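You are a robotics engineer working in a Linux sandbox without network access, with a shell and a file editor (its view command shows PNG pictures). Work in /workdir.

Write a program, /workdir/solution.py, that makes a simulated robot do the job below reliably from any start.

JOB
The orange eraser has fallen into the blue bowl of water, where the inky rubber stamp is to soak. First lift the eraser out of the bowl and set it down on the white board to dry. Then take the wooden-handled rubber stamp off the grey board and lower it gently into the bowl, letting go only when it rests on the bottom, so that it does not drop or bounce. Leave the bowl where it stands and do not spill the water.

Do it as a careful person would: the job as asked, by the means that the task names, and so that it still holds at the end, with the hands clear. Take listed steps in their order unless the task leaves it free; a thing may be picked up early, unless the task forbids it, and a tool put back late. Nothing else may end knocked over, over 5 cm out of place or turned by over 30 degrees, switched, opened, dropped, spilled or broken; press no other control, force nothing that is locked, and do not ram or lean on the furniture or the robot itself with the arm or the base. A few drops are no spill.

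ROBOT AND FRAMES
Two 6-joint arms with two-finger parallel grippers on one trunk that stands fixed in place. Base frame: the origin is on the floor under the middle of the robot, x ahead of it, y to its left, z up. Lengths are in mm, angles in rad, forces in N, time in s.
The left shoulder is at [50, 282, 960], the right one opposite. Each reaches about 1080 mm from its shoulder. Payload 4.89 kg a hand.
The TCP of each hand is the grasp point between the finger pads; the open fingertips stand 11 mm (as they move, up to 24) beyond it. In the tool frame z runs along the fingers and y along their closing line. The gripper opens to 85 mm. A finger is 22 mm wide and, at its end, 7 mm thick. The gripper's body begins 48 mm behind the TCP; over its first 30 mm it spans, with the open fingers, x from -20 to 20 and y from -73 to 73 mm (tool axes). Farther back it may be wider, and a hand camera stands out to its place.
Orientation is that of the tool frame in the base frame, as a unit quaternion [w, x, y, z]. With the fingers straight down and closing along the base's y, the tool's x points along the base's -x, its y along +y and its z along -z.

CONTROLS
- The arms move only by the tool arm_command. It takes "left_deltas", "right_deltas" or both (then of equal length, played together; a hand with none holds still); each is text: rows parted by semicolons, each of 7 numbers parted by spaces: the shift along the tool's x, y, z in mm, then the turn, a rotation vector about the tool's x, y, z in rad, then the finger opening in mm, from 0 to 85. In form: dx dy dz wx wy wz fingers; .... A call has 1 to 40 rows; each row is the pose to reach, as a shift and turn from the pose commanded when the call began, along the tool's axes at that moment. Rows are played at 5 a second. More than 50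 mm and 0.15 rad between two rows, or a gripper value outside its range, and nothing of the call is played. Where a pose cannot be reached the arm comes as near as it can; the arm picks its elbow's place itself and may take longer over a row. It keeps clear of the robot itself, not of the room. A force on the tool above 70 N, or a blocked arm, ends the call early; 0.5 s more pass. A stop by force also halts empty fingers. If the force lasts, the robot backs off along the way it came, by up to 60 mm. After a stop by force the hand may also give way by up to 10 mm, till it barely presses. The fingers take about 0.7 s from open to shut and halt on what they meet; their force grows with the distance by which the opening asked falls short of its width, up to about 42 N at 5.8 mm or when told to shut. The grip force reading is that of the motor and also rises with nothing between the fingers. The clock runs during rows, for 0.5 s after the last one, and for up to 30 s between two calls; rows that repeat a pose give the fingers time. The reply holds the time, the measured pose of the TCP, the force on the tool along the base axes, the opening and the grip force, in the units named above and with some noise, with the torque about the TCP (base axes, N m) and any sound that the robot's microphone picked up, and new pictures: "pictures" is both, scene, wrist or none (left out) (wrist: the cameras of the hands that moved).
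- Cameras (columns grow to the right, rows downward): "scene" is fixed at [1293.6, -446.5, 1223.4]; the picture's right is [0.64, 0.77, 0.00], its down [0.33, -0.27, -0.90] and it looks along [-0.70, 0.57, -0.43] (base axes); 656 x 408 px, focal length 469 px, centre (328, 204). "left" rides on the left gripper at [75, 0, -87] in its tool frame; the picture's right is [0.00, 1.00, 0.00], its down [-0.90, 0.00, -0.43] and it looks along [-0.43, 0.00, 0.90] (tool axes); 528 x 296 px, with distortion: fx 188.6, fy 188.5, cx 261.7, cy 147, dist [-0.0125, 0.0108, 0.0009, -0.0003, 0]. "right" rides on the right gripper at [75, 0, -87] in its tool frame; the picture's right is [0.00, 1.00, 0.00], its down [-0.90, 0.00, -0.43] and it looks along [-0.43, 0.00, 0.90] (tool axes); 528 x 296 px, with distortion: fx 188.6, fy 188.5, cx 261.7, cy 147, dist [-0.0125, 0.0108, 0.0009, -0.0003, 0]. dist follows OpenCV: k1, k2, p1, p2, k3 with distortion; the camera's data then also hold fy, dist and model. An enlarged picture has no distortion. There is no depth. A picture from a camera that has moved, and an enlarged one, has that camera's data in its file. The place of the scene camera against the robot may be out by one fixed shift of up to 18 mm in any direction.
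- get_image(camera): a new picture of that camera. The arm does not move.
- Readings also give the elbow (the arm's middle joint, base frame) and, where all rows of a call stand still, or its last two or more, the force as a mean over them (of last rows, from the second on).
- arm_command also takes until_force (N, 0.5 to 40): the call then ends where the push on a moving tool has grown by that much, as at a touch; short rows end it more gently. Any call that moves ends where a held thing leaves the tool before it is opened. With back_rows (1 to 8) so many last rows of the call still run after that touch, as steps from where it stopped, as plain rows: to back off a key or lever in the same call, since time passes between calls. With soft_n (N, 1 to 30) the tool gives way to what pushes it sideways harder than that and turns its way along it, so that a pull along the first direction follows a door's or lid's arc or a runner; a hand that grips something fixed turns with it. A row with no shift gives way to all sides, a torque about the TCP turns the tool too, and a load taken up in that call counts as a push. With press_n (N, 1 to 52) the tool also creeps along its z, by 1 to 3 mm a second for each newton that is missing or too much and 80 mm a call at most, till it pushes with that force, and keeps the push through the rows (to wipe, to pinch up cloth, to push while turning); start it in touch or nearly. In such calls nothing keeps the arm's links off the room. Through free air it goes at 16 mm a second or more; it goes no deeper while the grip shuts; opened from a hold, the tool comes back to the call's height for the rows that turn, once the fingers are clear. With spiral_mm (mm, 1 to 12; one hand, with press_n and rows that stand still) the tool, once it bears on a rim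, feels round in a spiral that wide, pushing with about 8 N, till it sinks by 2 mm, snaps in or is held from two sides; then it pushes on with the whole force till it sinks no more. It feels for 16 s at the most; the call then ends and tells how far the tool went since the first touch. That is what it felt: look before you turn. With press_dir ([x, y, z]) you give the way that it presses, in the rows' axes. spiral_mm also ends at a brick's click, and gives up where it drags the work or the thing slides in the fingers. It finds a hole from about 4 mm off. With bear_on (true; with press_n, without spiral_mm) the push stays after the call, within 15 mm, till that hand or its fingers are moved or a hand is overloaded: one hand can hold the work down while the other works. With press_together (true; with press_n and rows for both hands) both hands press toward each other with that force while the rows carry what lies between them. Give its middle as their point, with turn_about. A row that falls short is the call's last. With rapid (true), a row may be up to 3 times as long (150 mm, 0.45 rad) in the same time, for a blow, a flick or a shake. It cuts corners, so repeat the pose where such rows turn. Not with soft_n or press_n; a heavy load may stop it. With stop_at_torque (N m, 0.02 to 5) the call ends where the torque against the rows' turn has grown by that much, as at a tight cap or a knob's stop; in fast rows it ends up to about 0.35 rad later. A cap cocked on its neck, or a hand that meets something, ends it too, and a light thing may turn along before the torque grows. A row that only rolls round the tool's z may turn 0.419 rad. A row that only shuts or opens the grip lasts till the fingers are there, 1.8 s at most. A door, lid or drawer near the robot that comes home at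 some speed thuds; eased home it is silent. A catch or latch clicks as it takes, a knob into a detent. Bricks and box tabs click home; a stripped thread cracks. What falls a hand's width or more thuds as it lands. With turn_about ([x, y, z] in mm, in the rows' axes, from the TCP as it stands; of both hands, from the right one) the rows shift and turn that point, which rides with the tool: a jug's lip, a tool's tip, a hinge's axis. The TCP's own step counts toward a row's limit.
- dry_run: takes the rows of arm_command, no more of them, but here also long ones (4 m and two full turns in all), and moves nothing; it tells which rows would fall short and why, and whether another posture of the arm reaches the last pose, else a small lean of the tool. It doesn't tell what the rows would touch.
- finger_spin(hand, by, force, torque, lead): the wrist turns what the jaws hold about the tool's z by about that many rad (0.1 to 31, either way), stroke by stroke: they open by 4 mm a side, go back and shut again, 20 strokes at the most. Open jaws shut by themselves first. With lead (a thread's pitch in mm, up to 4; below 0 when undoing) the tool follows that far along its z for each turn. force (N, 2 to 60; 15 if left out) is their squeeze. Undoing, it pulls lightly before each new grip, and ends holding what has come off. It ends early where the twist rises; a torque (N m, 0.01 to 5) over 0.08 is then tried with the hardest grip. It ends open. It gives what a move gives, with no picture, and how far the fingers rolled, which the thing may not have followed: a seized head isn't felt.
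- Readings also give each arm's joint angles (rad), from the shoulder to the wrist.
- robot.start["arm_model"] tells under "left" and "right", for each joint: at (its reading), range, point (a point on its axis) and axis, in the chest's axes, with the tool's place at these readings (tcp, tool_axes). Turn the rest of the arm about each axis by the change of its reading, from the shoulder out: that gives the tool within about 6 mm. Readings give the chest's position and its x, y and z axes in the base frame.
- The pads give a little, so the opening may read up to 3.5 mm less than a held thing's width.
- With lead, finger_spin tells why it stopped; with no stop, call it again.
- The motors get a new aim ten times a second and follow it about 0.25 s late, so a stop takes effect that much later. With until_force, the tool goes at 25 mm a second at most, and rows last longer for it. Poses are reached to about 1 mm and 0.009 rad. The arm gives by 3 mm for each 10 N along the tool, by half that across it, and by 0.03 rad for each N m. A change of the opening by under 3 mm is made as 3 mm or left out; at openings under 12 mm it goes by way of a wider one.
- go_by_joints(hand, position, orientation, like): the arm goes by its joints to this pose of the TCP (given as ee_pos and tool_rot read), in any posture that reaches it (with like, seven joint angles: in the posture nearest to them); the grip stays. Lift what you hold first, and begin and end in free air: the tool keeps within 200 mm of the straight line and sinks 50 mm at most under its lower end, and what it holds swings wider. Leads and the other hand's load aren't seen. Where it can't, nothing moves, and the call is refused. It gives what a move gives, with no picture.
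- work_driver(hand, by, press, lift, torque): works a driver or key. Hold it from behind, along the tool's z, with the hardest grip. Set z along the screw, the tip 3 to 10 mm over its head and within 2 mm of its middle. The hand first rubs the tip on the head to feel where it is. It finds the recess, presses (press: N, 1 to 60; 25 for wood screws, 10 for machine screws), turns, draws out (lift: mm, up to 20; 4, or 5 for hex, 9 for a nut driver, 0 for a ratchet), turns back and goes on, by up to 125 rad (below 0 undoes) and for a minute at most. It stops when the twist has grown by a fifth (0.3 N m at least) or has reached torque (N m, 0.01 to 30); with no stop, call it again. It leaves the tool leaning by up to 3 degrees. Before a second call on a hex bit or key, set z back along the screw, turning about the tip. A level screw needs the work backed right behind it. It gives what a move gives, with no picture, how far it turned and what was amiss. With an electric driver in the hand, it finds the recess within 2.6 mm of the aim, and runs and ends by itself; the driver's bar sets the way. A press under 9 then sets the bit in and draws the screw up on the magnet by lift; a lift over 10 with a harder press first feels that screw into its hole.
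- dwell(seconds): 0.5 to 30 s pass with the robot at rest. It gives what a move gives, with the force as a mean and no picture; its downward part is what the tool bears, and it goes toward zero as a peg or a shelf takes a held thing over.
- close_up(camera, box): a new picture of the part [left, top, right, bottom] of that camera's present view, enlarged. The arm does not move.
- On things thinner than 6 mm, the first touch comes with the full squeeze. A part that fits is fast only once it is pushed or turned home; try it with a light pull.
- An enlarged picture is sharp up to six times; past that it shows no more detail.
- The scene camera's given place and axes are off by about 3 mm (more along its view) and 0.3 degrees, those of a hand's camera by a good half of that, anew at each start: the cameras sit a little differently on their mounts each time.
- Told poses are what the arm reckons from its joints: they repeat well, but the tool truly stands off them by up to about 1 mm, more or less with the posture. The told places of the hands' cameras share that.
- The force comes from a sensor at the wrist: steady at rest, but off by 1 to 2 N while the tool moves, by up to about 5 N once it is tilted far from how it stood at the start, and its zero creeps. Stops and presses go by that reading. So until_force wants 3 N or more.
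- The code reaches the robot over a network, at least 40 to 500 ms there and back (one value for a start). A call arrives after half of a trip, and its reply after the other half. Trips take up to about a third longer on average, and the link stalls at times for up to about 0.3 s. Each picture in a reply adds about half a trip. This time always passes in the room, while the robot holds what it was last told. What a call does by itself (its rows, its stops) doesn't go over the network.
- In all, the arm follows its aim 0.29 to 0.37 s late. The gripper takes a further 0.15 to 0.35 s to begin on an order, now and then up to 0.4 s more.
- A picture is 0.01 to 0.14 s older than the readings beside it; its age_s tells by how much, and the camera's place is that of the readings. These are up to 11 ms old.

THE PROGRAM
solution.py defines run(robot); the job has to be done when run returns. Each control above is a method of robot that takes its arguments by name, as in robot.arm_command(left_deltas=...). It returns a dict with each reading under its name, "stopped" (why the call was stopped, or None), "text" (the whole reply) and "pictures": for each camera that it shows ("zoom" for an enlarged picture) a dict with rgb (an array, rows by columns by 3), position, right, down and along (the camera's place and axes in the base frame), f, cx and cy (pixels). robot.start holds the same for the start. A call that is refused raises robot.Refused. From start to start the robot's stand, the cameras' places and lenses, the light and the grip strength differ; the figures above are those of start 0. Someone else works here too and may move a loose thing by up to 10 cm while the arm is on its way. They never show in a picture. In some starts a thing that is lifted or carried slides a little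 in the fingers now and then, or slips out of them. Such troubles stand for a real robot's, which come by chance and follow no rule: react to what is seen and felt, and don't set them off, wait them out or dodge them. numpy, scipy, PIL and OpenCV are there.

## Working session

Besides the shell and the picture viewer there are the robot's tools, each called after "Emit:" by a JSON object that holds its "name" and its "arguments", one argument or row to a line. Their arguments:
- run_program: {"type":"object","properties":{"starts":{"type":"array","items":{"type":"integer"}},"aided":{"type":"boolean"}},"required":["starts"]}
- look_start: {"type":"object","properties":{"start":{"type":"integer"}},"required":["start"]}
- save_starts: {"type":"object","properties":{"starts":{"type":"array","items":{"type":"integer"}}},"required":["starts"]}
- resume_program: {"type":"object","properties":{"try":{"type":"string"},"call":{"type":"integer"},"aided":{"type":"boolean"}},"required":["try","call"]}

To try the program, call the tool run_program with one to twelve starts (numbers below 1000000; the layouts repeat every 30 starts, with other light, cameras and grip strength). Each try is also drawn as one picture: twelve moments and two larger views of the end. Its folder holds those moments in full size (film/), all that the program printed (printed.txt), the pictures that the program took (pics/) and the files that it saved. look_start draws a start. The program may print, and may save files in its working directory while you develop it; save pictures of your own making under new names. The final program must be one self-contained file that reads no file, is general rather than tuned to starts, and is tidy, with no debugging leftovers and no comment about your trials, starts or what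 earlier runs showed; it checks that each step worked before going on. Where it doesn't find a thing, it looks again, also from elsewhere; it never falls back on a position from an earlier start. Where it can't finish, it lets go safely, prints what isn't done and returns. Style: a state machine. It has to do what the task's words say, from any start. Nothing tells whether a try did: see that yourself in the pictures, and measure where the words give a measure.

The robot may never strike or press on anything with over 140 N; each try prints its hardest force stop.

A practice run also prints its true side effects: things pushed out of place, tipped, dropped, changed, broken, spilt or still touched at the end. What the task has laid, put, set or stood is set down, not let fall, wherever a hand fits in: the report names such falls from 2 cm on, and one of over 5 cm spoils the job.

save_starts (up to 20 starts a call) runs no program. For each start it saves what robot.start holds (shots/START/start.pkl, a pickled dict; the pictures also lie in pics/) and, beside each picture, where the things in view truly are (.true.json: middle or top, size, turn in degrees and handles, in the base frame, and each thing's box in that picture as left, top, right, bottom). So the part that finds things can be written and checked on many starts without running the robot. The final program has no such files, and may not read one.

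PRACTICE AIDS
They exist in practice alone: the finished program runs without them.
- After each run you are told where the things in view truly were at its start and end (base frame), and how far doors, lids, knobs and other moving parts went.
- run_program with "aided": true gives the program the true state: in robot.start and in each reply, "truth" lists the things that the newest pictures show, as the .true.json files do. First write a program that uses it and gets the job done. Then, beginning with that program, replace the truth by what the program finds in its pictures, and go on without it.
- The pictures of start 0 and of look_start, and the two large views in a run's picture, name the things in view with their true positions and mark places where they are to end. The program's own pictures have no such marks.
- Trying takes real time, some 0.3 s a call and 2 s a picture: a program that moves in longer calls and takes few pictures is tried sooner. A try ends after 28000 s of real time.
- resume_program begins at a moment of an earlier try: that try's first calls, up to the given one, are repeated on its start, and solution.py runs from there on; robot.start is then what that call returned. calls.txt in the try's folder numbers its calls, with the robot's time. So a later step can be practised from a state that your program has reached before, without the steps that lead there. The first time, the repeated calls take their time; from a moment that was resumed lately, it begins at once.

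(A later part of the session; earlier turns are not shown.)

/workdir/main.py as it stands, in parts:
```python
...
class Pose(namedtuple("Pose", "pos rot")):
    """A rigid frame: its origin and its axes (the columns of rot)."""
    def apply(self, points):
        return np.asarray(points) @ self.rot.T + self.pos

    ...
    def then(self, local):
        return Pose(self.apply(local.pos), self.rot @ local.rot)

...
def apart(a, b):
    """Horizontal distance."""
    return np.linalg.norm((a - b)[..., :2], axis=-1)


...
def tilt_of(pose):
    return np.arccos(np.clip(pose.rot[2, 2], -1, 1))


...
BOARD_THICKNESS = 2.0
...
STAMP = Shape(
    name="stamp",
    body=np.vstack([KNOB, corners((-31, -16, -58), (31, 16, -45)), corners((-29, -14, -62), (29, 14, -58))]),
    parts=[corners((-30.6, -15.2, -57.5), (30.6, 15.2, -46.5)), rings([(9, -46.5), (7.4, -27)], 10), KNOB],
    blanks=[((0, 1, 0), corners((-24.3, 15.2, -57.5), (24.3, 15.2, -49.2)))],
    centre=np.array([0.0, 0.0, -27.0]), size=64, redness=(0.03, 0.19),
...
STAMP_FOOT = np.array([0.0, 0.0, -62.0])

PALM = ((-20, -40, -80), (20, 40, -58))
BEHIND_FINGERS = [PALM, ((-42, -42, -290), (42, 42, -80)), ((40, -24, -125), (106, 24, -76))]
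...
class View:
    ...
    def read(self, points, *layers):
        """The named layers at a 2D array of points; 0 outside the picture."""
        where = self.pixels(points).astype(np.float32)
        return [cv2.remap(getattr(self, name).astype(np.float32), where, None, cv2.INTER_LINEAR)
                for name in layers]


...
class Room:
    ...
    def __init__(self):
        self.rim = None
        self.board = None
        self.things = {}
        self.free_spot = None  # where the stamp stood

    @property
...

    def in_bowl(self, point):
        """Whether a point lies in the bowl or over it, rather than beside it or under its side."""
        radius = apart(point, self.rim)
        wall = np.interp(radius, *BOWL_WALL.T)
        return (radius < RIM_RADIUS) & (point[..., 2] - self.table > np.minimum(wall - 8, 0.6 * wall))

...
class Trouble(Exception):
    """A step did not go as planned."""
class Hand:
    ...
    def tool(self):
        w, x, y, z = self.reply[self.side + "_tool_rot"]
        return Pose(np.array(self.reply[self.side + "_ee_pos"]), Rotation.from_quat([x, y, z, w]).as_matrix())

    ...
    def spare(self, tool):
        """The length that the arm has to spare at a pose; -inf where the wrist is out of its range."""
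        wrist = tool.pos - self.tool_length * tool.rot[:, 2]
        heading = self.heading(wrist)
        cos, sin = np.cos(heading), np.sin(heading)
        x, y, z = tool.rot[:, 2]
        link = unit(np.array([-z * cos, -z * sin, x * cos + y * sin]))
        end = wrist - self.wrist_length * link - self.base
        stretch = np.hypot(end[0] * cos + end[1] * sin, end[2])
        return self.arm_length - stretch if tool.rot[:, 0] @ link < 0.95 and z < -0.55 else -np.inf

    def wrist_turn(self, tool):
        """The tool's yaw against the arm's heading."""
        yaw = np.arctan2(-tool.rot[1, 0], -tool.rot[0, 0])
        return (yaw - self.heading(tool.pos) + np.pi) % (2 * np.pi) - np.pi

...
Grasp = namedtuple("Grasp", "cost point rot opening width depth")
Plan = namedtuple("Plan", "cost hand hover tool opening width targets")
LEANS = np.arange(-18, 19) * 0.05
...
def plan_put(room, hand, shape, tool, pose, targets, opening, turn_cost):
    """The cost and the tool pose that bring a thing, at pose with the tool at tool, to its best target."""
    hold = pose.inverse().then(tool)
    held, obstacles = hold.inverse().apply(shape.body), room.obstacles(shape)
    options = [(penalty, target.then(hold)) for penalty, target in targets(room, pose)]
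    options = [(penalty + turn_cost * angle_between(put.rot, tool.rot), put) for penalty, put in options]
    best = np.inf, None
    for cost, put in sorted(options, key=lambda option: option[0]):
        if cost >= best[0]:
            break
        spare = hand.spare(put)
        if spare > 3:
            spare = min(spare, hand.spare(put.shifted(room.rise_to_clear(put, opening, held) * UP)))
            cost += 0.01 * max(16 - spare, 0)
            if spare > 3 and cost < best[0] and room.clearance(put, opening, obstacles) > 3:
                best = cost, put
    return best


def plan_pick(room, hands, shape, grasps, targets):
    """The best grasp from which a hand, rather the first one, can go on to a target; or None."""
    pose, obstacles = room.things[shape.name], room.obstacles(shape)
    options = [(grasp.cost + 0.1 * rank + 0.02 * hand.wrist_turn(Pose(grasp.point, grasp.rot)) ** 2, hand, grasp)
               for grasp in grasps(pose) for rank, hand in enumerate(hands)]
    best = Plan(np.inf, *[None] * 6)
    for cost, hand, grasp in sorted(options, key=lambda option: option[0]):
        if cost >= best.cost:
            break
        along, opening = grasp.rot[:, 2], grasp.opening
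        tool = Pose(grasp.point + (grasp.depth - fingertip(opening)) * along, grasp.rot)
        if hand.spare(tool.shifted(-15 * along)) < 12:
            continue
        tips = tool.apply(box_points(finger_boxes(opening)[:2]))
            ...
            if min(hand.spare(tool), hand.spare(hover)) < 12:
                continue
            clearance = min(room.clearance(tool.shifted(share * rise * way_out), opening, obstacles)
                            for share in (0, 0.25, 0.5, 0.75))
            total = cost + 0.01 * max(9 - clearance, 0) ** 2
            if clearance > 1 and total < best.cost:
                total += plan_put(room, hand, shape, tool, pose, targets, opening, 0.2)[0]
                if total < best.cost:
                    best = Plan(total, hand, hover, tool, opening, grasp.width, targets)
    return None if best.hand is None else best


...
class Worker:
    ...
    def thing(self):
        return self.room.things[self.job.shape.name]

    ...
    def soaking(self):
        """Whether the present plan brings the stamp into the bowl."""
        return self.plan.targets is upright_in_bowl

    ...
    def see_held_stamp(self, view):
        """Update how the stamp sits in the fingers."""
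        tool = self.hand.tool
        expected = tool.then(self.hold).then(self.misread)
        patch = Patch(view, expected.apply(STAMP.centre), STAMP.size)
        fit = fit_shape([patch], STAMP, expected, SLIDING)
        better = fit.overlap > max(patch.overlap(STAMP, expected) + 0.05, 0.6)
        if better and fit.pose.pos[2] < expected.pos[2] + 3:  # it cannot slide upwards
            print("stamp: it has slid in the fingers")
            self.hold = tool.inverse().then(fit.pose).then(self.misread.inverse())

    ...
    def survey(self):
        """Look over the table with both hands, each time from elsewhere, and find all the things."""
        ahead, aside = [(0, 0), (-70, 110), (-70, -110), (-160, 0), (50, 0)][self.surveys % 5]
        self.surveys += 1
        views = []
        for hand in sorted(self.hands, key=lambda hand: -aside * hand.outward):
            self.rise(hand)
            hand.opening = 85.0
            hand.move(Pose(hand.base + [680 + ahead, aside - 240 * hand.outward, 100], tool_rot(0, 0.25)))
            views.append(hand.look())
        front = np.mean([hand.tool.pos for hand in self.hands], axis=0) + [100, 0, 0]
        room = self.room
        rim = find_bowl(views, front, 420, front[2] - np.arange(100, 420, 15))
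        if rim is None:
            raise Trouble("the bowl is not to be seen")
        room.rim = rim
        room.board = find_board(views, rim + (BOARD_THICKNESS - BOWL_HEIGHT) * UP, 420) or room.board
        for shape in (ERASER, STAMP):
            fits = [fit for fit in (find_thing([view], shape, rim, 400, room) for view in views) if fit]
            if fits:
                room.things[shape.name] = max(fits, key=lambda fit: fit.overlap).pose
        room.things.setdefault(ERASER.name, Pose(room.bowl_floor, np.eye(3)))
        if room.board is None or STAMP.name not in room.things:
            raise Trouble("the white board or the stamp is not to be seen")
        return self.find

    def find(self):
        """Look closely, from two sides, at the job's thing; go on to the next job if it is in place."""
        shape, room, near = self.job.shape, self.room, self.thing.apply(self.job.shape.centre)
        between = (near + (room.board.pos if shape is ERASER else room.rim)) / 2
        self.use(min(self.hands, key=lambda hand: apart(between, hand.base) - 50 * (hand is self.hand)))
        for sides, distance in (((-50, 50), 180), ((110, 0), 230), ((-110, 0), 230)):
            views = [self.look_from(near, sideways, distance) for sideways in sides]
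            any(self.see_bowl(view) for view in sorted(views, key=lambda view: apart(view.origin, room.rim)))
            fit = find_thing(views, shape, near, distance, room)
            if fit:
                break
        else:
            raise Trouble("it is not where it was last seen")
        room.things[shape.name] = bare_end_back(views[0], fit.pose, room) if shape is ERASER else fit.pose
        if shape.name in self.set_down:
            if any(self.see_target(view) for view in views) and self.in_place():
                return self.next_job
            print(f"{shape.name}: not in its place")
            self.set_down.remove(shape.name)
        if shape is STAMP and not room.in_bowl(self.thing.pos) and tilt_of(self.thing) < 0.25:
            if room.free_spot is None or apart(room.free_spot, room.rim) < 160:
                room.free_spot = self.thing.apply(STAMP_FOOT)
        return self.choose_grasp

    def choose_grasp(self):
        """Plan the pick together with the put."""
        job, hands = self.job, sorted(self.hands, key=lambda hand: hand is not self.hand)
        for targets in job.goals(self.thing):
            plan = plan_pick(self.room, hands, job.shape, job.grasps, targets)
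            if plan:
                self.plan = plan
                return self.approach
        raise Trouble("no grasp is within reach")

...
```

```bash
cd /workdir && cat fault_tail.py mkf.py dbg_tail.py tp2.py lg.sh; ls runs | tail
```

```text
# ---- practice-only fault injection
_F={'left':None}
_move=Hand.move
def _fmove(self,goal,speed=140.):
    f=_F.get('fault'); w=_F.get('worker')
    if f and f[0]=='slip' and w.job.shape.name==f[1] and _STATE[0]==f[2] and np.linalg.norm(goal.pos-self.tool.pos)>25:
        _F['fault']=None; _log('FAULT',f)
        a=self.tool; _move(self,Pose(a.pos+(goal.pos-a.pos)*f[3]+np.array(f[4] if len(f)>4 else [0,0,0]),a.rot if len(f)<6 else turn(f[5])@a.rot),speed)
        self.command([[0]*6+[self.width+14]]*3); self.command([[0]*7]*4)
        raise Trouble('injected slip')
    return _move(self,goal,speed)
Hand.move=_fmove
def _before(name,fn):
    old=getattr(Worker,name)
    def new(self):
        _F['worker']=self; f=_F.get('fault')
        if f: fn(self,f)
        return old(self)
    new.__name__=name; setattr(Worker,name,new)
def _shift_stamp(w,f):
    h=w.plan.hand; w.use(h); back=h.tool; p=w.plan
    h.opening=53; h.move(p.hover); h.move(p.tool,40); h.grip(27,3); h.grip(0); h.move(p.tool.shifted(10*UP),30)
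    g=Pose(p.tool.pos+[f[1],f[2],10],turn(np.radians(f[3])*UP)@p.tool.rot); h.move(g,70); h.feel(g.shifted(-16*UP),8,3); h.grip(53,4); h.move(h.tool.shifted(90*UP),50); h.move(back)
def _drag(w,h,point,d,inside):
    back=h.tool; op=h.opening; rot=tool_rot(0,0.25); h.opening=0
    tip=lambda p:Pose(p-24*rot[:,2],rot)
    h.move(tip(point+130*UP)); 
    if inside:
        h.move(tip(point+6*UP),40)
        e=unit(np.array(d,float))*38+d
        h.move(tip(point+6*UP+e),15); h.move(h.tool.shifted(-unit(e)*20),20)
    else:
        h.move(tip(point+10*UP),50); h.feel(tip(point-8*UP),5,6); h.follow([h.tool.shifted(-2*UP+np.array(d)*k/30) for k in range(31)])
    h.move(h.tool.shifted(130*UP),40); h.opening=op; h.move(back)
def _appr(w,f):
    if f[0]=='stamp' and w.job.shape is STAMP: _F['fault']=None; _log('FAULT',f); _shift_stamp(w,f)
    if f[0]=='bowl' and w.job.shape.name==f[3]: _F['fault']=None; _log('FAULT',f); _drag(w,w.hand,w.room.bowl_floor+(25 if f[3]=='eraser' else 0)*UP+0,np.array([f[1],f[2],0.]),True)
    if f[0]=='board' and w.job.shape is ERASER: _F['fault']=None; _log('FAULT',f); _drag(w,w.hand,w.room.board.pos,np.array([f[1],f[2],0.]),False)
def _lift(w,f):
    if f[0]=='slide' and w.job.shape.name==f[1]:
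        _F['fault']=None; _log('FAULT',f); h=w.hand; wd=h.width
        h.grip(wd+8,2); t=h.tool; h.move(Pose(t.pos+f[2],turn(t.rot[:,1]*f[3])@t.rot),20); h.grip(wd-4,3); h.grip(0)
_before('approach',_appr); _before('lift',_lift); _before('survey',lambda w,f:None)
_run2=run
def run(robot):
    k=_STARTS.get(str(robot.start['left_ee_pos'])); _F['fault']=_FAULTS.get(k); print('FAULT',_F['fault']); _run2(robot)
import sys,pickle
st={str(pickle.load(open(f'shots/{s}/start.pkl','rb'))['left_ee_pos']):s for s in range(20)}
open('solution.py','w').write(open('main.py').read()+open('dbg_tail.py').read()+open('fault_tail.py').read()+f'\n_STARTS={st}\n_FAULTS={sys.argv[1]}\n')


# ---- practice-only logging
import pickle as _pk, time as _tm
_LOG=[]
def _log(*a):
    _LOG.append(' '.join(str(np.round(x,2).tolist()) if isinstance(x,(np.ndarray,np.floating,float)) else str(x) for x in a))
    open('log.txt','w').write('\n'.join(_LOG)+'\n')
def _ang(p): return np.round(np.degrees(Rotation.from_matrix(p.rot).as_euler('ZYX')),1).tolist()
def _ps(p): return None if p is None else f'{np.round(p.pos,1).tolist()} {_ang(p)}'
def _wrap(obj,name,fn):
    old=getattr(obj,name) if not isinstance(obj,dict) else obj[name]
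    def new(*a,**k):
        t=_tm.process_time(); r=old(*a,**k); fn(r,_tm.process_time()-t,*a,**k); return r
    new.__name__=name
    if isinstance(obj,dict): obj[name]=new
    else: setattr(obj,name,new)
_TR={}
def _cmd(r,t,h,rows,**o):
    y=h.reply; s=h.side
    _log('   cmd',y['time'],s,len(rows),y[s+'_ee_pos'],np.degrees(tool_angles(h.tool.rot)).round(0),'F',y[s+'_contact_force'],'w',y[s+'_grip_width'],o,(y['stopped'] or '')[:110],[(k,v) for k,v in y.items() if 'sound' in k or 'mic' in k])
_VIEWS=[]
def _look(self):
    r=self.robot.get_image(camera=self.side); pic=r['pictures'][self.side]
    _VIEWS.append((pic,tuple(self.tool),self.width,_STATE[0]))
    for t in r.get('truth',[]):
        if 'centre' in t and any(k in t['name'] for k in ('bowl','stamp','mount','eraser')):
            v=(t['centre'],t.get('yaw'),t.get('tilt'))
            if _TR.get(t['name'])!=v: _TR[t['name']]=v; _log('      TRUE',t['name'],v)
    _log('   view',len(_VIEWS)-1)
    return View(pic,self.tool,self.width)
Hand.look=_look
_STATE=['']
_wrap(Hand,'command',_cmd)
_wrap(Hand,'support',lambda r,t,h:_log('   support',r,h.reply.get(h.side+'_mean force'),h.width))
_G=globals()
_wrap(_G,'find_bowl',lambda r,t,*a:_log('   bowl',r,round(t,1)))
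_wrap(_G,'find_board',lambda r,t,*a:_log('   board',_ps(r),round(t,1)))
def _red(v,s,pose):
    p=Patch(v,pose.apply(s.centre),s.size); b=(p.cover(s,pose)>0.5)&(p.mask>0.5)
    return round(float(np.median(p.redness[b]/p.mask[b])),3) if b.any() else None
_wrap(_G,'fit_blob',lambda r,t,v,s,*a:r.overlap>0.4 and _log('     blob',s.name,_ps(r.pose),r.overlap,'red',_red(v[0],s,r.pose),round(t,1)))
_wrap(_G,'find_thing',lambda r,t,v,s,*a:_log('   thing',s.name,r and _ps(r.pose),r and r.overlap,round(t,1)))
_wrap(_G,'refit',lambda r,t,v,s,p,st:_log('   refit',s.name,st[3],_ps(r.pose),r.overlap,'from',_ps(p)))
_wrap(_G,'plan_pick',lambda r,t,room,h,*a:_log('   plan',r and (r.hand.side,round(float(r.cost),3),r.tool.pos.round(1).tolist(),np.degrees(tool_angles(r.tool.rot)).round(0).tolist(),round(r.opening),r.targets.__qualname__[:8]),round(t,1)))
def _state(name):
    old=getattr(Worker,name)
    def new(self):
        _STATE[0]=name; _log('STATE',name,self.job.shape.name)
        try: return old(self)
        except Trouble as e: _log('TROUBLE',e); raise
    new.__name__=name; setattr(Worker,name,new)
for _n in 'survey find choose_grasp approach grasp lift carry lower centre release next_job recover give_up'.split(): _state(_n)
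_run=run
def run(robot):
    _LOG.clear(); _VIEWS.clear(); _TR.clear()
    try: _run(robot)
    finally: _pk.dump(_VIEWS,open('views.pkl','wb'))
_wrap(Worker,'see_held_stamp',lambda r,t,w,v:_log('   held',_ps(w.hand.tool.then(w.hold)),'in tool',w.hold.pos.round(1)))
from tp import *
def lying(room,xy,yaw,rest):
    rot=turn(np.radians(yaw)*UP)@turn(rest); p=Pose(np.array([*xy,800.])-rot@STAMP.centre,rot)
    for _ in range(3):
        b=p.apply(STAMP.body); p=p.shifted((room.ground(b)-b[:,2]).max()*UP)
    return p
for bx,by in ((895,0),(795,-50)):
  room=room_at(bx,by); room.things['eraser']=Pose(np.array([bx,by-190,768.]),turn(np.pi/2*UP)); spot=np.array([bx,by+220,762.])
  for name,xy,rest in (('side',(bx,by+220),(np.pi/2,0,0)),('end',(bx,by+220),(0,1.9,0))):
    for yaw in (0,90,180,270):
        p=lying(room,xy,yaw,rest); room.things['stamp']=p
        tag=f'{bx} {name} axis {np.degrees(np.arctan2(p.rot[1,2],p.rot[0,2])):.0f}'
        show(room,JOBS[1],upright_on_table,tag+' stand',True) or show(room,JOBS[1],lying_on_table,tag+' lay')

  for xy in ((bx,by-190),(bx,by+11)):
    room=room_at(bx,by); room.things['eraser']=Pose(np.array([*xy,773.+6*(xy[1]>by)]),turn(np.pi/2*UP)@turn([np.pi/2,0,0]))
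    show(room,JOBS[0],flat_on_board,'flat',True) or show(room,JOBS[0],edgewise_on_board,'edge')
#!/bin/bash
# stamp part of log, condensed
for r in "$@"; do echo "== $r"; sed -n '/STATE find stamp/,$p' runs/$r/log.txt | grep -v '^   view' | sed -e 's/stopped in row.*/STOP/' -e 's/ {}  \[\]//' -e "s/{'until_force': .}//" | grep -v '^   cmd.*w [58][2345]' | sed '/STATE release/,$d' | cut -c1-150; done
013_start650008
013_start777
013_start90210
013_start999999
014_start0
014_start1
014_start2
014_start3
014_start4
014_start5
```

```bash
cd /workdir && cp main.py main_v4a.py && python3 - <<'EOF'
s=open('main.py').read()
def rep(a,b,n=1):
    global s
    assert s.count(a)==n,(a,s.count(a))
    s=s.replace(a,b)
rep('''PALM = ((-20''','''STEEPEST = -0.55  # the largest upward part of the fingers' direction
PALM = ((-20''')
rep('''and z < -0.55 else''','''and z < STEEPEST else''')
rep('''for penalty, target in targets(room, pose)]
''','''for penalty, target in targets]
''')
rep('''def plan_pick(room, hands, shape, grasps, targets):
    """The best grasp from which a hand, rather the first one, can go on to a target; or None."""
    pose, obstacles = room.things[shape.name], room.obstacles(shape)
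    options = [(grasp.cost + 0.1 * rank + 0.02 * hand.wrist_turn(Pose(grasp.point, grasp.rot)) ** 2, hand, grasp)
               for grasp in grasps(pose) for rank, hand in enumerate(hands)]
''','''def plan_pick(room, hands, shape, grasps, goal):
    """The best grasp from which a hand, rather the first one, can go on to the goal; or None."""
    pose, obstacles = room.things[shape.name], room.obstacles(shape)
    targets = list(goal(room, pose))
    future_ups = np.array([pose.rot @ target.rot[2] for _, target in targets])
    options = [(grasp.cost + 0.1 * rank + 0.02 * hand.wrist_turn(Pose(grasp.point, grasp.rot)) ** 2, hand, grasp)
               for grasp in grasps(pose) if (future_ups @ grasp.rot[:, 2]).min() < STEEPEST
               for rank, hand in enumerate(hands)]
''')
rep('''grasp.width, targets)
''','''grasp.width, goal)
''')
rep('''"cost hand hover tool opening width targets"''','''"cost hand hover tool opening width goal"''')
rep('''self.plan.targets is upright_in_bowl''','''self.plan.goal is upright_in_bowl''')
rep('''        tool = self.hand.tool
        _, self.put = plan_put(self.room, self.hand, self.job.shape, tool, tool.then(self.hold),
                               self.plan.targets, self.plan.opening, turn_cost)
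''','''        tool = self.hand.tool
        pose = tool.then(self.hold)
        _, self.put = plan_put(self.room, self.hand, self.job.shape, tool, pose,
                               self.plan.goal(self.room, pose), self.plan.opening, turn_cost)
''')
rep('''        for targets in job.goals(self.thing):
            plan = plan_pick(self.room, hands, job.shape, job.grasps, targets)
''','''        for goal in job.goals(self.thing):
            plan = plan_pick(self.room, hands, job.shape, job.grasps, goal)
''')
rep('''            raise Trouble("the white board or the stamp is not to be seen")
        return self.find
''','''            raise Trouble("the white board or the stamp is not to be seen")
        if room.free_spot is None:
            room.note_free_spot()
        return self.find
''')
rep('''        if shape is STAMP and not room.in_bowl(self.thing.pos) and tilt_of(self.thing) < 0.25:
            if room.free_spot is None or apart(room.free_spot, room.rim) < 160:
                room.free_spot = self.thing.apply(STAMP_FOOT)
''','''        if shape is STAMP and apart(room.free_spot, room.rim) < min(apart(self.thing.pos, room.rim), 160):
            room.note_free_spot()
''')
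rep('''    def in_bowl(self, point):
''','''    def note_free_spot(self):
        """Remember the stamp's present place as one where it can be set down."""
        x, y, _ = self.things[STAMP.name].apply(STAMP.centre)
        self.free_spot = np.array([x, y, self.table + BOARD_THICKNESS])

    def in_bowl(self, point):
''')
rep('''        self.free_spot = None  # where the stamp stood
''','''        self.free_spot = None
''')
open('main.py','w').write(s)
d=open('dbg_tail.py').read().replace('r.targets.__qualname__[:8]','r.goal.__qualname__')
open('dbg_tail.py','w').write(d)
EOF
cat tp.py; sed -i 's/\.targets/.goal/g' tp.py; time python3 tp2.py
```

```text
from main import *
import pickle,time
class R: start=pickle.load(open('shots/2/start.pkl','rb'))
hands=[Hand(R,'left'),Hand(R,'right')]
def room_at(x,y):
    room=Room(); room.rim=np.array([x,y,828.]); room.board=Pose(np.array([x,y-200,762.]),turn(np.pi/2*UP))
    room.things={'eraser':Pose(np.array([x,y+11,774.]),turn(np.pi/2*UP)),'stamp':Pose(np.array([x,y+220,824.]),turn(np.pi/2*UP))}
    room.free_spot=np.array([x,y+220,762.])
    return room
def show(room,job,targets=None,tag='',quiet=False):
    t=time.time(); ps=[plan_pick(room,hands[::1 if job.shape is STAMP else -1],job.shape,job.grasps,targets or job.goals(room.things[job.shape.name])[0])]; t=round(time.time()-t,1)
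    if not any(ps):
        if not quiet: print(tag,job.shape.name,'NONE',t)
        return None
    r=min(filter(None,ps),key=lambda p:p.cost)
    c,put=plan_put(room,r.hand,job.shape,r.tool,room.things[job.shape.name],r.targets,r.opening,.2)
    print(tag,job.shape.name,r.hand.side,round(r.cost,2),r.tool.pos.round().tolist(),np.degrees(tool_angles(r.tool.rot)).round(0).tolist(),'open',round(r.opening),'clear',round(room.clearance(r.tool,r.opening,room.obstacles(job.shape)),1),'put',np.degrees(tool_angles(put.rot)).round(0).tolist(),t)
    return r
if __name__=='__main__':
  for x,y in ((845,50),(795,-50),(895,0),(845,0),(845,-50),(905,0),(925,0),(945,0),(945,50),(990,0)):
    room=room_at(x,y)
    for job in JOBS:
        show(room,job,None,(x,y))
        room.things['eraser']=Pose(np.array([x,y-190,768.]),turn(np.pi/2*UP))Traceback (most recent call last):
  File "/workdir/tp2.py", line 13, in <module>
    show(room,JOBS[1],upright_on_table,tag+' stand',True) or show(room,JOBS[1],lying_on_table,tag+' lay')
    ~~~~^^^^^^^^^^^^^^^^^^^^^^^^^^^^^^^^^^^^^^^^^^^^^^^^^
  File "/workdir/tp.py", line 16, in show
    c,put=plan_put(room,r.hand,job.shape,r.tool,room.things[job.shape.name],r.goal,r.opening,.2)
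          ~~~~~~~~^^^^^^^^^^^^^^^^^^^^^^^^^^^^^^^^^^^^^^^^^^^^^^^^^^^^^^^^^^^^^^^^^^^^^^^^^^^^^^
  File "/workdir/main.py", line 729, in plan_put
    options = [(penalty, target.then(hold)) for penalty, target in targets]
                                                                   ^^^^^^^
TypeError: 'function' object is not iterable

real	0m0.502s
user	0m0.547s
sys	0m0.085s
```

```bash
cd /workdir && sed -i 's/room.things\[job.shape.name\],r.goal,r.opening/room.things[job.shape.name],r.goal(room,room.things[job.shape.name]),r.opening/' tp.py; time python3 tp2.py; python3 tp.py
```

```text
895 side axis -90 stand stamp left 1.83 [895.0, 188.0, 789.0] [-90.0, -26.0, 0.0] open 53 clear 43.9 put [-90.0, 50.0, -0.0] 0.0
895 side axis -0 lay stamp left 2.52 [922.0, 220.0, 788.0] [-0.0, -3.0, -0.0] open 53 clear 69.5 put [-160.0, -3.0, 0.0] 0.3
895 side axis 90 stand stamp left 1.57 [895.0, 256.0, 790.0] [-90.0, 37.0, 0.0] open 53 clear 11.0 put [-100.0, -53.0, 0.0] 0.2
895 side axis 180 stand stamp left 1.61 [859.0, 220.0, 790.0] [-0.0, 37.0, -0.0] open 53 clear 11.0 put [80.0, -53.0, 0.0] 0.1
895 end axis 0 lay stamp left 2.72 [895.0, 220.0, 797.0] [0.0, -9.0, 0.0] open 40 clear 76.3 put [-160.0, -9.0, 0.0] 0.2
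895 end axis 90 stand stamp left 2.3 [895.0, 258.0, 788.0] [90.0, -49.0, 0.0] open 53 clear 34.2 put [80.0, 46.0, -0.0] 0.3
895 end axis 180 stand stamp left 2.64 [859.0, 220.0, 789.0] [-0.0, 40.0, 0.0] open 53 clear 3.8 put [80.0, -54.0, -0.0] 0.4
895 end axis -90 stand stamp left 3.03 [895.0, 188.0, 790.0] [-90.0, -26.0, 0.0] open 53 clear 44.7 put [-90.0, 54.0, 0.0] 0.5
flat eraser right 1.98 [890.0, -201.0, 781.0] [-0.0, 34.0, 0.0] open 76 clear 8.7 put [160.0, -56.0, 0.0] 0.4
edge eraser right 0.18 [894.0, 4.0, 795.0] [90.0, 11.0, -3.0] open 36 clear 6.3 put [90.0, 11.0, -3.0] 0.2
795 side axis -90 stand stamp left 1.55 [795.0, 133.0, 789.0] [-90.0, -43.0, 0.0] open 53 clear 11.4 put [-90.0, 47.0, -0.0] 0.2
795 side axis -0 stand stamp left 1.89 [826.0, 170.0, 790.0] [-0.0, -20.0, 0.0] open 53 clear 62.5 put [-0.0, 56.0, -0.0] 0.0
795 side axis 90 stand stamp left 1.57 [795.0, 206.0, 790.0] [-90.0, 37.0, 0.0] open 53 clear 11.0 put [-90.0, -53.0, 0.0] 0.2
795 side axis 180 stand stamp left 1.58 [759.0, 170.0, 790.0] [-0.0, 37.0, -0.0] open 53 clear 11.0 put [60.0, -53.0, -0.0] 0.3
795 end axis 0 lay stamp left 2.72 [795.0, 170.0, 797.0] [0.0, -9.0, 0.0] open 40 clear 76.3 put [-170.0, -9.0, 0.0] 0.5
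795 end axis 90 stand stamp left 2.3 [795.0, 208.0, 788.0] [90.0, -49.0, 0.0] open 53 clear 34.2 put [90.0, 46.0, -0.0] 0.3
795 end axis 180 stand stamp right 2.55 [758.0, 170.0, 789.0] [180.0, -46.0, 0.0] open 53 clear 39.2 put [110.0, 49.0, 0.0] 0.9
795 end axis -90 stand stamp left 2.3 [795.0, 133.0, 789.0] [-90.0, -43.0, 0.0] open 53 clear 11.7 put [-90.0, 52.0, 0.0] 0.3
flat eraser left 1.8 [790.0, -251.0, 781.0] [-0.0, 34.0, 0.0] open 76 clear 8.7 put [180.0, -56.0, -0.0] 0.7
edge eraser right 0.03 [795.0, -50.0, 791.0] [90.0, -0.0, 0.0] open 36 clear 11.3 put [90.0, -0.0, 0.0] 0.2
(845, 50) eraser right 0.04 [845.0, 48.0, 793.0] [90.0, 6.0, -0.0] open 38 clear 8.4 put [90.0, 6.0, -0.0] 0.2
(845, 50) stamp left 0.0 [845.0, 270.0, 823.0] [0.0, -0.0, 0.0] open 53 clear 89.4 put [0.0, -0.0, 0.0] 0.1
(795, -50) eraser right 0.03 [795.0, -50.0, 791.0] [90.0, -0.0, 0.0] open 38 clear 11.0 put [90.0, -0.0, 0.0] 0.2
(795, -50) stamp left 0.0 [795.0, 170.0, 823.0] [-10.0, -0.0, 0.0] open 53 clear 88.0 put [-10.0, -0.0, 0.0] 0.1
(895, 0) eraser right 0.21 [895.0, 1.0, 794.0] [90.0, 17.0, 0.0] open 38 clear 6.3 put [90.0, 17.0, 0.0] 0.3
(895, 0) stamp left 0.08 [895.0, 220.0, 823.0] [0.0, 11.0, 0.0] open 53 clear 89.5 put [0.0, 11.0, 0.0] 0.8
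(845, 0) eraser right 0.03 [845.0, 0.0, 791.0] [90.0, -0.0, 0.0] open 38 clear 11.0 put [90.0, -0.0, 0.0] 0.2
(845, 0) stamp left 0.01 [845.0, 220.0, 823.0] [0.0, 3.0, 0.0] open 53 clear 89.4 put [0.0, 3.0, 0.0] 0.1
(845, -50) eraser right 0.03 [845.0, -50.0, 791.0] [90.0, -0.0, 0.0] open 38 clear 11.0 put [90.0, -0.0, 0.0] 0.2
(845, -50) stamp left 0.02 [845.0, 170.0, 823.0] [-30.0, 6.0, 0.0] open 53 clear 92.9 put [-30.0, 6.0, 0.0] 0.4
(905, 0) eraser right 0.31 [904.0, 3.0, 793.0] [73.0, 11.0, 0.0] open 42 clear 6.7 put [73.0, 11.0, 0.0] 0.4
(905, 0) stamp left 0.12 [905.0, 220.0, 823.0] [-20.0, 11.0, 0.0] open 53 clear 91.0 put [-20.0, 11.0, 0.0] 1.1
(925, 0) eraser right 0.72 [922.0, 1.0, 795.0] [58.0, 17.0, 0.0] open 51 clear 3.8 put [58.0, 17.0, 0.0] 1.8
(925, 0) stamp left 0.18 [925.0, 220.0, 823.0] [-20.0, 17.0, 0.0] open 53 clear 88.9 put [-20.0, 17.0, 0.0] 1.2
(945, 0) eraser right 0.88 [940.0, -12.0, 796.0] [58.0, 17.0, -3.0] open 51 clear 2.6 put [58.0, 17.0, -3.0] 1.4
(945, 0) stamp left 0.29 [945.0, 220.0, 823.0] [-30.0, 20.0, 0.0] open 53 clear 82.7 put [-30.0, 20.0, 0.0] 0.9
(945, 50) eraser NONE 1.9
(945, 50) stamp left 0.18 [945.0, 270.0, 823.0] [-10.0, 17.0, -0.0] open 53 clear 88.9 put [-10.0, 17.0, -0.0] 0.8
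(990, 0) eraser NONE 0.6
(990, 0) stamp left 0.65 [991.0, 220.0, 823.0] [-30.0, 32.0, 0.0] open 53 clear 57.2 put [-30.0, 32.0, 0.0] 0.8
real	0m6.993s
user	0m7.119s
sys	0m0.036s
```

```bash
cd /workdir && python3 mkf.py "{1:('slip','eraser','carry',0.45),3:('slip','stamp','carry',0.95),2:('slip','stamp','carry',0.1,[0,0,0],[0.6,0,0]),6:('bowl',-40,40,'stamp'),7:('board',-50,-40),8:('slide','eraser',[8,0,0],0),9:('slide','stamp',[0,0,4],0.15)}" && python3 -c "import solution"
```

```text
(no output)
```

Emit:
{"name": "run_program", "arguments": {
  "starts": [1,2,3,6,7,8,9],
  "aided": true
}}

```text
start 1: the program ran to its end; ended at 204 s after 86 calls; force stops 0; side effects: eraser tipped; picture: runs/015_start1/film.png
truly, at the start (base frame, mm): white mount board top [795.0, -250.0, 762.0], turned -90.0 degrees; rubber stamp middle [795.0, 170.0, 801.0], turned -90.0 degrees; bowl of water middle [795.0, -50.0, 794.0], turned -90.0 degrees; white mount board middle [795.0, -250.0, 761.0], turned -90.0 degrees; grey mount board middle [795.0, 170.0, 761.0], turned -90.0 degrees
truly, at the end (base frame, mm): eraser middle [796.0, -251.0, 768.0], turned 91.0 degrees; white mount board top [799.0, -251.0, 762.0], turned -90.0 degrees; rubber stamp middle [795.0, -50.0, 807.0], turned -90.0 degrees; bowl of water middle [795.0, -50.0, 794.0], turned -90.0 degrees; blue paper tape middle [815.0, -400.0, 767.0], turned -90.0 degrees; white mount board middle [799.0, -251.0, 761.0], turned -90.0 degrees
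truly, parts that move: tuck flap of the marker box turns from 0 (shut) to 90 (open) degrees: 94 at the start, 94 to 94 on the way, 94 at the end; lid of the marker box turns from 0 (shut) to 180 (open) degrees: 74 at the start, 74 to 74 on the way, 74 at the end; quilt page of the glue book turns from 0 (shut) to 180 (open) degrees: -0 at the start, -0 to -0 on the way, -0 at the end; second page of the glue book turns from 0 (shut) to 180 (open) degrees: -0 at the start, -0 to -0 on the way, -0 at the end; third page of the glue book turns from 0 (shut) to 180 (open) degrees: -0 at the start, -0 to -0 on the way, -0 at the end
FAULT ('slip', 'eraser', 'carry', 0.45)
eraser, carry: injected slip
Done: the eraser lies on the white board and the stamp stands in the bowl.

start 2: the program ran to its end; ended at 300 s after 153 calls; force stops 0; side effects: none; picture: runs/015_start2/film.png
truly, at the start (base frame, mm): white mount board top [895.0, -200.0, 762.0], turned -90.0 degrees; rubber stamp middle [895.0, 220.0, 801.0], turned -90.0 degrees; bowl of water middle [895.0, 0.0, 794.0], turned -90.0 degrees
truly, at the end (base frame, mm): eraser middle [894.0, -203.0, 768.0], turned -89.0 degrees; white mount board top [895.0, -200.0, 762.0], turned -90.0 degrees; rubber stamp middle [895.0, 0.0, 807.0], turned 164.0 degrees; bowl of water middle [895.0, 0.0, 794.0], turned -90.0 degrees
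truly, parts that move: tuck flap of the marker box turns from 0 (shut) to 90 (open) degrees: 94 at the start, 94 to 94 on the way, 94 at the end; lid of the marker box turns from 0 (shut) to 180 (open) degrees: 74 at the start, 74 to 74 on the way, 74 at the end; quilt page of the glue book turns from 0 (shut) to 180 (open) degrees: -0 at the start, -0 to -0 on the way, -0 at the end; second page of the glue book turns from 0 (shut) to 180 (open) degrees: -0 at the start, -0 to -0 on the way, -0 at the end; third page of the glue book turns from 0 (shut) to 180 (open) degrees: -0 at the start, -0 to -0 on the way, -0 at the end; front half of the glue book turns from 180 (shut) to 0 (open) degrees: -0 at the start, -0 to -0 on the way, -0 at the end
FAULT ('slip', 'stamp', 'carry', 0.1, [0, 0, 0], [0.6, 0, 0])
stamp, carry: injected slip
stamp, find: the arm fell short of its goal
Done: the eraser lies on the white board and the stamp stands in the bowl.

start 3: the program ran to its end; ended at 293 s after 120 calls; force stops 0; side effects: none; picture: runs/015_start3/film.png
truly, at the start (base frame, mm): white mount board top [845.0, -200.0, 762.0], turned -90.0 degrees; rubber stamp middle [845.0, 220.0, 801.0], turned -90.0 degrees; bowl of water middle [845.0, 0.0, 794.0], turned -90.0 degrees
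truly, at the end (base frame, mm): eraser middle [846.0, -202.0, 768.0], turned -90.0 degrees; white mount board top [845.0, -200.0, 762.0], turned -90.0 degrees; rubber stamp middle [846.0, -37.0, 815.0], turned -91.0 degrees; bowl of water middle [845.0, 0.0, 794.0], turned -90.0 degrees
truly, parts that move: tuck flap of the marker box turns from 0 (shut) to 90 (open) degrees: 94 at the start, 94 to 94 on the way, 94 at the end; lid of the marker box turns from 0 (shut) to 180 (open) degrees: 74 at the start, 74 to 74 on the way, 74 at the end; quilt page of the glue book turns from 0 (shut) to 180 (open) degrees: -0 at the start, -0 to -0 on the way, -0 at the end; second page of the glue book turns from 0 (shut) to 180 (open) degrees: -0 at the start, -0 to -0 on the way, -0 at the end; third page of the glue book turns from 0 (shut) to 180 (open) degrees: -0 at the start, -0 to -0 on the way, -0 at the end
FAULT ('slip', 'stamp', 'carry', 0.95)
stamp, carry: injected slip
stamp, approach: the arm fell short of its goal
stamp, approach: the arm fell short of its goal
stamp, approach: the arm fell short of its goal
stamp, approach: the arm fell short of its goal
stamp, approach: the arm fell short of its goal
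stamp, approach: the arm fell short of its goal
stamp, approach: the arm fell short of its goal
stamp, approach: the arm fell short of its goal
stamp, approach: the arm fell short of its goal
stamp, approach: the arm fell short of its goal
stamp, approach: the arm fell short of its goal
stamp, approach: the arm fell short of its goal
stamp, approach: the arm fell short of its goal
stamp, approach: the arm fell short of its goal
Not done: the stamp is not standing in the bowl.

start 6: the program ran to its end; ended at 161 s after 75 calls; force stops 0; side effects: spilled 27 ml or g; water bowl was pushed out of place; something was spilt; picture: runs/015_start6/film.png
truly, at the start (base frame, mm): white mount board top [795.0, -250.0, 762.0], turned -90.0 degrees; rubber stamp middle [795.0, 170.0, 801.0], turned -90.0 degrees; bowl of water middle [795.0, -50.0, 794.0], turned -90.0 degrees; white mount board middle [795.0, -250.0, 761.0], turned -90.0 degrees; grey mount board middle [795.0, 170.0, 761.0], turned -90.0 degrees
truly, at the end (base frame, mm): eraser middle [796.0, -251.0, 768.0], turned -90.0 degrees; white mount board top [795.0, -250.0, 762.0], turned -90.0 degrees; rubber stamp middle [759.0, -12.0, 807.0], turned -90.0 degrees; bowl of water middle [758.0, -13.0, 794.0], turned -91.0 degrees; blue paper tape middle [815.0, -400.0, 767.0], turned -90.0 degrees; white mount board middle [795.0, -250.0, 761.0], turned -90.0 degrees
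truly, parts that move: tuck flap of the marker box turns from 0 (shut) to 90 (open) degrees: 94 at the start, 94 to 94 on the way, 94 at the end; lid of the marker box turns from 0 (shut) to 180 (open) degrees: 74 at the start, 74 to 74 on the way, 74 at the end; quilt page of the glue book turns from 0 (shut) to 180 (open) degrees: -0 at the start, -0 to -0 on the way, -0 at the end; second page of the glue book turns from 0 (shut) to 180 (open) degrees: -0 at the start, -0 to -0 on the way, -0 at the end; third page of the glue book turns from 0 (shut) to 180 (open) degrees: -0 at the start, -0 to -0 on the way, -0 at the end
FAULT ('bowl', -40, 40, 'stamp')
Done: the eraser lies on the white board and the stamp stands in the bowl.

start 7: the program ran to its end; ended at 168 s after 75 calls; force stops 0; side effects: white board was pushed out of place; picture: runs/015_start7/film.png
truly, at the start (base frame, mm): white mount board top [895.0, -200.0, 762.0], turned -90.0 degrees; rubber stamp middle [895.0, 220.0, 801.0], turned -90.0 degrees; bowl of water middle [895.0, 0.0, 794.0], turned -90.0 degrees
truly, at the end (base frame, mm): eraser middle [853.0, -239.0, 768.0], turned -90.0 degrees; white mount board top [851.0, -237.0, 762.0], turned -91.0 degrees; rubber stamp middle [895.0, 0.0, 807.0], turned -90.0 degrees; bowl of water middle [895.0, 0.0, 794.0], turned -90.0 degrees
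truly, parts that move: tuck flap of the marker box turns from 0 (shut) to 90 (open) degrees: 94 at the start, 94 to 94 on the way, 94 at the end; lid of the marker box turns from 0 (shut) to 180 (open) degrees: 74 at the start, 74 to 74 on the way, 74 at the end; quilt page of the glue book turns from 0 (shut) to 180 (open) degrees: -0 at the start, -0 to -0 on the way, -0 at the end; second page of the glue book turns from 0 (shut) to 180 (open) degrees: -0 at the start, -0 to -0 on the way, -0 at the end; third page of the glue book turns from 0 (shut) to 180 (open) degrees: -0 at the start, -0 to -0 on the way, -0 at the end
FAULT ('board', -50, -40)
Done: the eraser lies on the white board and the stamp stands in the bowl.

start 8: the program ran to its end; ended at 148 s after 71 calls; force stops 0; side effects: none; picture: runs/015_start8/film.png
truly, at the start (base frame, mm): white mount board top [845.0, -200.0, 762.0], turned -90.0 degrees; rubber stamp middle [845.0, 220.0, 801.0], turned -90.0 degrees; bowl of water middle [845.0, 0.0, 794.0], turned -90.0 degrees
truly, at the end (base frame, mm): eraser middle [849.0, -202.0, 768.0], turned -90.0 degrees; white mount board top [846.0, -200.0, 762.0], turned -90.0 degrees; rubber stamp middle [851.0, 0.0, 807.0], turned -91.0 degrees; bowl of water middle [850.0, 0.0, 794.0], turned -90.0 degrees
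truly, parts that move: tuck flap of the marker box turns from 0 (shut) to 90 (open) degrees: 94 at the start, 94 to 94 on the way, 94 at the end; lid of the marker box turns from 0 (shut) to 180 (open) degrees: 74 at the start, 74 to 74 on the way, 74 at the end; quilt page of the glue book turns from 0 (shut) to 180 (open) degrees: -0 at the start, -0 to -0 on the way, -0 at the end; second page of the glue book turns from 0 (shut) to 180 (open) degrees: -0 at the start, -0 to -0 on the way, -0 at the end; third page of the glue book turns from 0 (shut) to 180 (open) degrees: -0 at the start, -0 to -0 on the way, -0 at the end
FAULT ('slide', 'eraser', [8, 0, 0], 0)
Done: the eraser lies on the white board and the stamp stands in the bowl.

start 9: the program ran to its end; ended at 166 s after 72 calls; force stops 0; side effects: none; picture: runs/015_start9/film.png
truly, at the start (base frame, mm): white mount board top [845.0, -250.0, 762.0], turned -90.0 degrees; rubber stamp middle [845.0, 170.0, 801.0], turned -90.0 degrees; bowl of water middle [845.0, -50.0, 794.0], turned -90.0 degrees; white mount board middle [845.0, -250.0, 761.0], turned -90.0 degrees; blue paper tape middle [865.0, -400.0, 767.0], turned -90.0 degrees
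truly, at the end (base frame, mm): eraser middle [845.0, -250.0, 768.0], turned -90.0 degrees; white mount board top [845.0, -250.0, 762.0], turned -90.0 degrees; rubber stamp middle [848.0, 170.0, 801.0], turned -89.0 degrees; bowl of water middle [845.0, -50.0, 794.0], turned -90.0 degrees
truly, parts that move: tuck flap of the marker box turns from 0 (shut) to 90 (open) degrees: 94 at the start, 94 to 94 on the way, 94 at the end; lid of the marker box turns from 0 (shut) to 180 (open) degrees: 74 at the start, 74 to 74 on the way, 74 at the end; quilt page of the glue book turns from 0 (shut) to 180 (open) degrees: -0 at the start, -0 to -0 on the way, -0 at the end; second page of the glue book turns from 0 (shut) to 180 (open) degrees: -0 at the start, -0 to -0 on the way, -0 at the end; third page of the glue book turns from 0 (shut) to 180 (open) degrees: -0 at the start, -0 to -0 on the way, -0 at the end
FAULT ('slide', 'stamp', [0, 0, 4], 0.15)
stamp: it has slid in the fingers
stamp, carry: its place is out of reach
stamp, carry: its place is out of reach
stamp, carry: its place is out of reach
stamp, carry: its place is out of reach
stamp, carry: its place is out of reach
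stamp, carry: its place is out of reach
stamp, carry: its place is out of reach
stamp, carry: its place is out of reach
stamp, carry: its place is out of reach
stamp, carry: its place is out of reach
stamp, carry: its place is out of reach
stamp, carry: its place is out of reach
stamp, carry: its place is out of reach
stamp, carry: its place is out of reach
stamp, carry: its place is out of reach
Not done: the stamp is not standing in the bowl.
```

```bash
cd /workdir && f(){ grep -v '^   view\|blob' runs/$1/log.txt | sed -e 's/stopped in row.*/STOP/' -e 's/ {}  \[\]//' -e "s/{'until_force': .}//" | cut -c1-170; }; echo == 1; f 015_start1 | sed -n '/FAULT/,/STATE find stamp/p' | grep -v 'TRUE.*\(bowl\|stamp\)'; echo == 3;  f 015_start3 | sed -n '/FAULT/,$p' | head -42
```

```text
== 1
FAULT ('slip', 'eraser', 'carry', 0.45)
   cmd 48.6 right 8 [795.7, -139.7, 867.3] [90.0, -0.0, -0.0] F [-0.1, 0.2, -0.2] w 22.1
   cmd 50.6 right 3 [795.7, -139.6, 867.3] [90.0, -0.0, -0.0] F [0.0, 0.2, 0.0] w 36.0
   cmd 52.9 right 4 [795.7, -139.6, 867.3] [90.0, -0.0, -0.0] F [-0.1, 0.2, -0.1] w 0.0
TROUBLE injected slip
STATE recover eraser
   support 0.0 [0.01, 0.22, 0.04] 0.0
   cmd 56.0 right 3 [795.7, -139.8, 878.3] [90.0, -0.0, -0.0] F [0.0, -0.1, -0.4] w 0.0
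STATE find eraser
   cmd 60.9 right 19 [795.3, -77.9, 956.6] [12.0, 6.0, 0.0] F [-0.6, -0.2, -0.2] w 0.0
      TRUE eraser ([745.0, -196.0, 767.0], 80.0, 173)
   cmd 63.5 right 5 [815.6, -175.5, 955.6] [12.0, 6.0, 0.0] F [-0.1, -0.2, -0.1] w 0.0
   bowl [796.58, -52.03, 827.31] 0.0
   thing eraser [743.6, -208.2, 767.1] [-101.1, -7.5, 30.5] 0.91 0.3
STATE choose_grasp eraser
   plan ('right', 0.168, [745.7, -197.5, 784.2], [79.0, -0.0, 0.0], 41, 'flat_on_board') 1.1
STATE approach eraser
   cmd 69.8 right 16 [745.9, -197.3, 878.2] [79.0, -0.0, -0.0] F [0.0, -0.1, 0.3] w 41.6
   refit eraser 5.0 [743.0, -206.5, 767.1] [-102.5, -7.5, 30.5] 0.89 from [743.6, -208.2, 767.1] [-101.1, -7.5, 30.5]
   cmd 75.7 right 21 [745.6, -197.4, 794.3] [79.0, -0.0, -0.0] F [0.2, -0.1, 0.0] w 41.6   []
   cmd 79.3 right 21 [745.5, -197.6, 784.5] [79.0, -0.0, -0.0] F [-0.1, 0.3, 0.4] w 41.6  STOP
   cmd 80.8 right 2 [745.7, -197.8, 786.0] [79.0, -0.0, 0.0] F [0.0, 0.2, -0.1] w 41.6
STATE grasp eraser
   cmd 83.0 right 4 [745.7, -197.8, 786.3] [79.0, -0.0, 0.0] F [-0.1, 0.2, -0.2] w 22.7
   cmd 84.9 right 1 [745.8, -197.8, 786.3] [79.0, -0.0, 0.0] F [0.1, 0.2, -0.5] w 22.7
STATE lift eraser
   cmd 88.9 right 15 [745.8, -197.8, 877.9] [79.0, -0.0, 0.0] F [0.2, 0.3, -1.1] w 22.7
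STATE carry eraser
   cmd 92.2 right 11 [807.2, -258.2, 876.4] [87.0, 7.0, 31.0] F [1.3, 0.9, 1.1] w 22.7
      TRUE eraser ([798.0, -253.0, 860.0], 86.0, 155)
      TRUE white mount board ([795.0, -251.0, 761.0], -90.0, 0)
   board [795.8, -250.7, 762.3] [90.0, 0.0, 0.0] 0.2
STATE lower eraser
   cmd 94.4 right 2 [806.8, -255.1, 876.5] [87.0, 7.0, 30.0] F [1.5, 0.8, 0.9] w 22.7
   cmd 98.9 right 17 [806.1, -255.6, 809.2] [87.0, 7.0, 31.0] F [1.4, 0.6, 0.7] w 22.7   []
   support 0.7 [1.38, 0.44, 0.85] 22.7
   cmd 105.4 right 40 [806.1, -255.6, 792.0] [87.0, 7.0, 30.0] F [0.9, 0.5, 2.7] w 22.7  STOP
   cmd 106.9 right 2 [806.1, -255.6, 791.9] [87.0, 7.0, 31.0] F [0.8, 0.8, 4.3] w 22.7
   support 4.3 [0.78, 0.56, 4.29] 22.7
STATE release eraser
   cmd 111.6 right 6 [806.5, -255.3, 791.2] [87.0, 7.0, 30.0] F [1.0, 1.0, 3.5] w 41.9
   cmd 115.1 right 12 [807.2, -255.5, 889.4] [87.0, 7.0, 30.0] F [1.4, 0.7, 0.7] w 41.3
STATE find eraser
   cmd 121.1 right 25 [802.8, -211.6, 956.2] [2.0, 6.0, 0.0] F [-0.4, -0.5, -0.3] w 41.3
      TRUE eraser ([796.0, -251.0, 768.0], 91.0, 180)
      TRUE white mount board ([799.0, -251.0, 761.0], -90.0, 0)
   cmd 123.8 right 5 [806.3, -312.1, 957.3] [2.0, 6.0, -0.0] F [-0.1, 0.1, 0.0] w 41.3
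   bowl [796.69, -52.95, 826.93] 0.0
   thing eraser [797.1, -264.5, 767.0] [90.7, -0.0, 0.0] 0.92 0.1
   board [800.8, -253.2, 762.3] [90.0, 0.0, 0.0] 0.2
STATE next_job eraser
STATE find stamp
== 3
FAULT ('slip', 'stamp', 'carry', 0.95)
   cmd 110.6 left 16 [847.9, 13.0, 906.4] [-0.0, 3.0, 0.0] F [-0.1, 0.6, -0.5] w 31.3
   cmd 112.5 left 3 [847.9, 12.9, 906.5] [-0.0, 3.0, 0.0] F [-0.1, 0.5, -0.1] w 45.6
   cmd 114.9 left 4 [847.9, 12.9, 906.5] [-0.0, 3.0, 0.0] F [0.0, 0.2, -0.2] w 0.0
TROUBLE injected slip
STATE recover stamp
   support -0.3 [-0.12, 0.43, -0.19] 0.0
STATE find stamp
   cmd 118.5 left 6 [871.5, 57.5, 957.0] [-19.0, 6.0, -0.0] F [-0.3, -0.1, -0.2] w 0.0
      TRUE rubber stamp ([846.0, -37.0, 815.0], -91.0, 53)
   cmd 120.9 left 5 [830.6, -34.6, 957.4] [-19.0, 8.0, 0.0] F [-0.2, 0.1, 0.1] w 0.0
   bowl [846.14, 1.13, 827.63] 0.0
   thing stamp [845.4, -53.1, 828.5] [-77.8, 51.9, 14.7] 0.84 0.8
STATE choose_grasp stamp
   plan ('left', 2.592, [848.2, -26.8, 821.4], [84.0, -17.0, 0.0], 40, 'upright_on_table') 0.4
STATE approach stamp
   cmd 126.1 left 28 [834.9, -30.0, 933.3] [22.0, -1.0, -1.0] F [-0.1, -0.1, 0.2] w 40.0
TROUBLE the arm fell short of its goal
STATE recover stamp
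STATE find stamp
   cmd 129.4 left 12 [866.3, 14.7, 957.1] [-22.0, 9.0, 0.0] F [-0.6, 0.2, -0.3] w 40.0
   cmd 131.9 left 5 [822.6, -74.7, 957.2] [-21.0, 11.0, -0.0] F [-0.4, 0.3, -0.3] w 40.0
   bowl [846.03, 1.11, 827.5] 0.0
   thing stamp [846.4, -54.2, 826.3] [101.7, -56.1, -12.1] 0.87 1.4
STATE choose_grasp stamp
   plan ('left', 2.584, [847.6, -27.8, 821.0], [87.0, -11.0, 0.0], 40, 'upright_on_table') 1.0
STATE approach stamp
   cmd 138.5 left 28 [831.9, -52.8, 930.7] [27.0, 1.0, -1.0] F [0.1, -0.3, 0.3] w 40.0
TROUBLE the arm fell short of its goal
STATE recover stamp
STATE find stamp
   cmd 142.0 left 13 [866.0, 14.7, 956.4] [-21.0, 8.0, 0.0] F [-0.6, 0.0, -0.8] w 40.0
   cmd 144.4 left 5 [821.4, -74.8, 956.5] [-22.0, 12.0, 0.0] F [-0.6, 0.1, -0.4] w 40.0
   bowl [846.24, 1.06, 827.79] 0.0
   thing stamp [846.6, -54.3, 826.2] [101.6, -56.5, -12.0] 0.88 1.6
STATE choose_grasp stamp
   plan ('left', 2.581, [847.9, -27.8, 821.1], [87.0, -11.0, 0.0], 40, 'upright_on_table') 1.0
STATE approach stamp
   cmd 151.2 left 29 [830.6, -54.4, 931.5] [25.0, 2.0, -0.0] F [0.1, -0.2, 0.1] w 40.0
TROUBLE the arm fell short of its goal
STATE recover stamp
STATE find stamp
```

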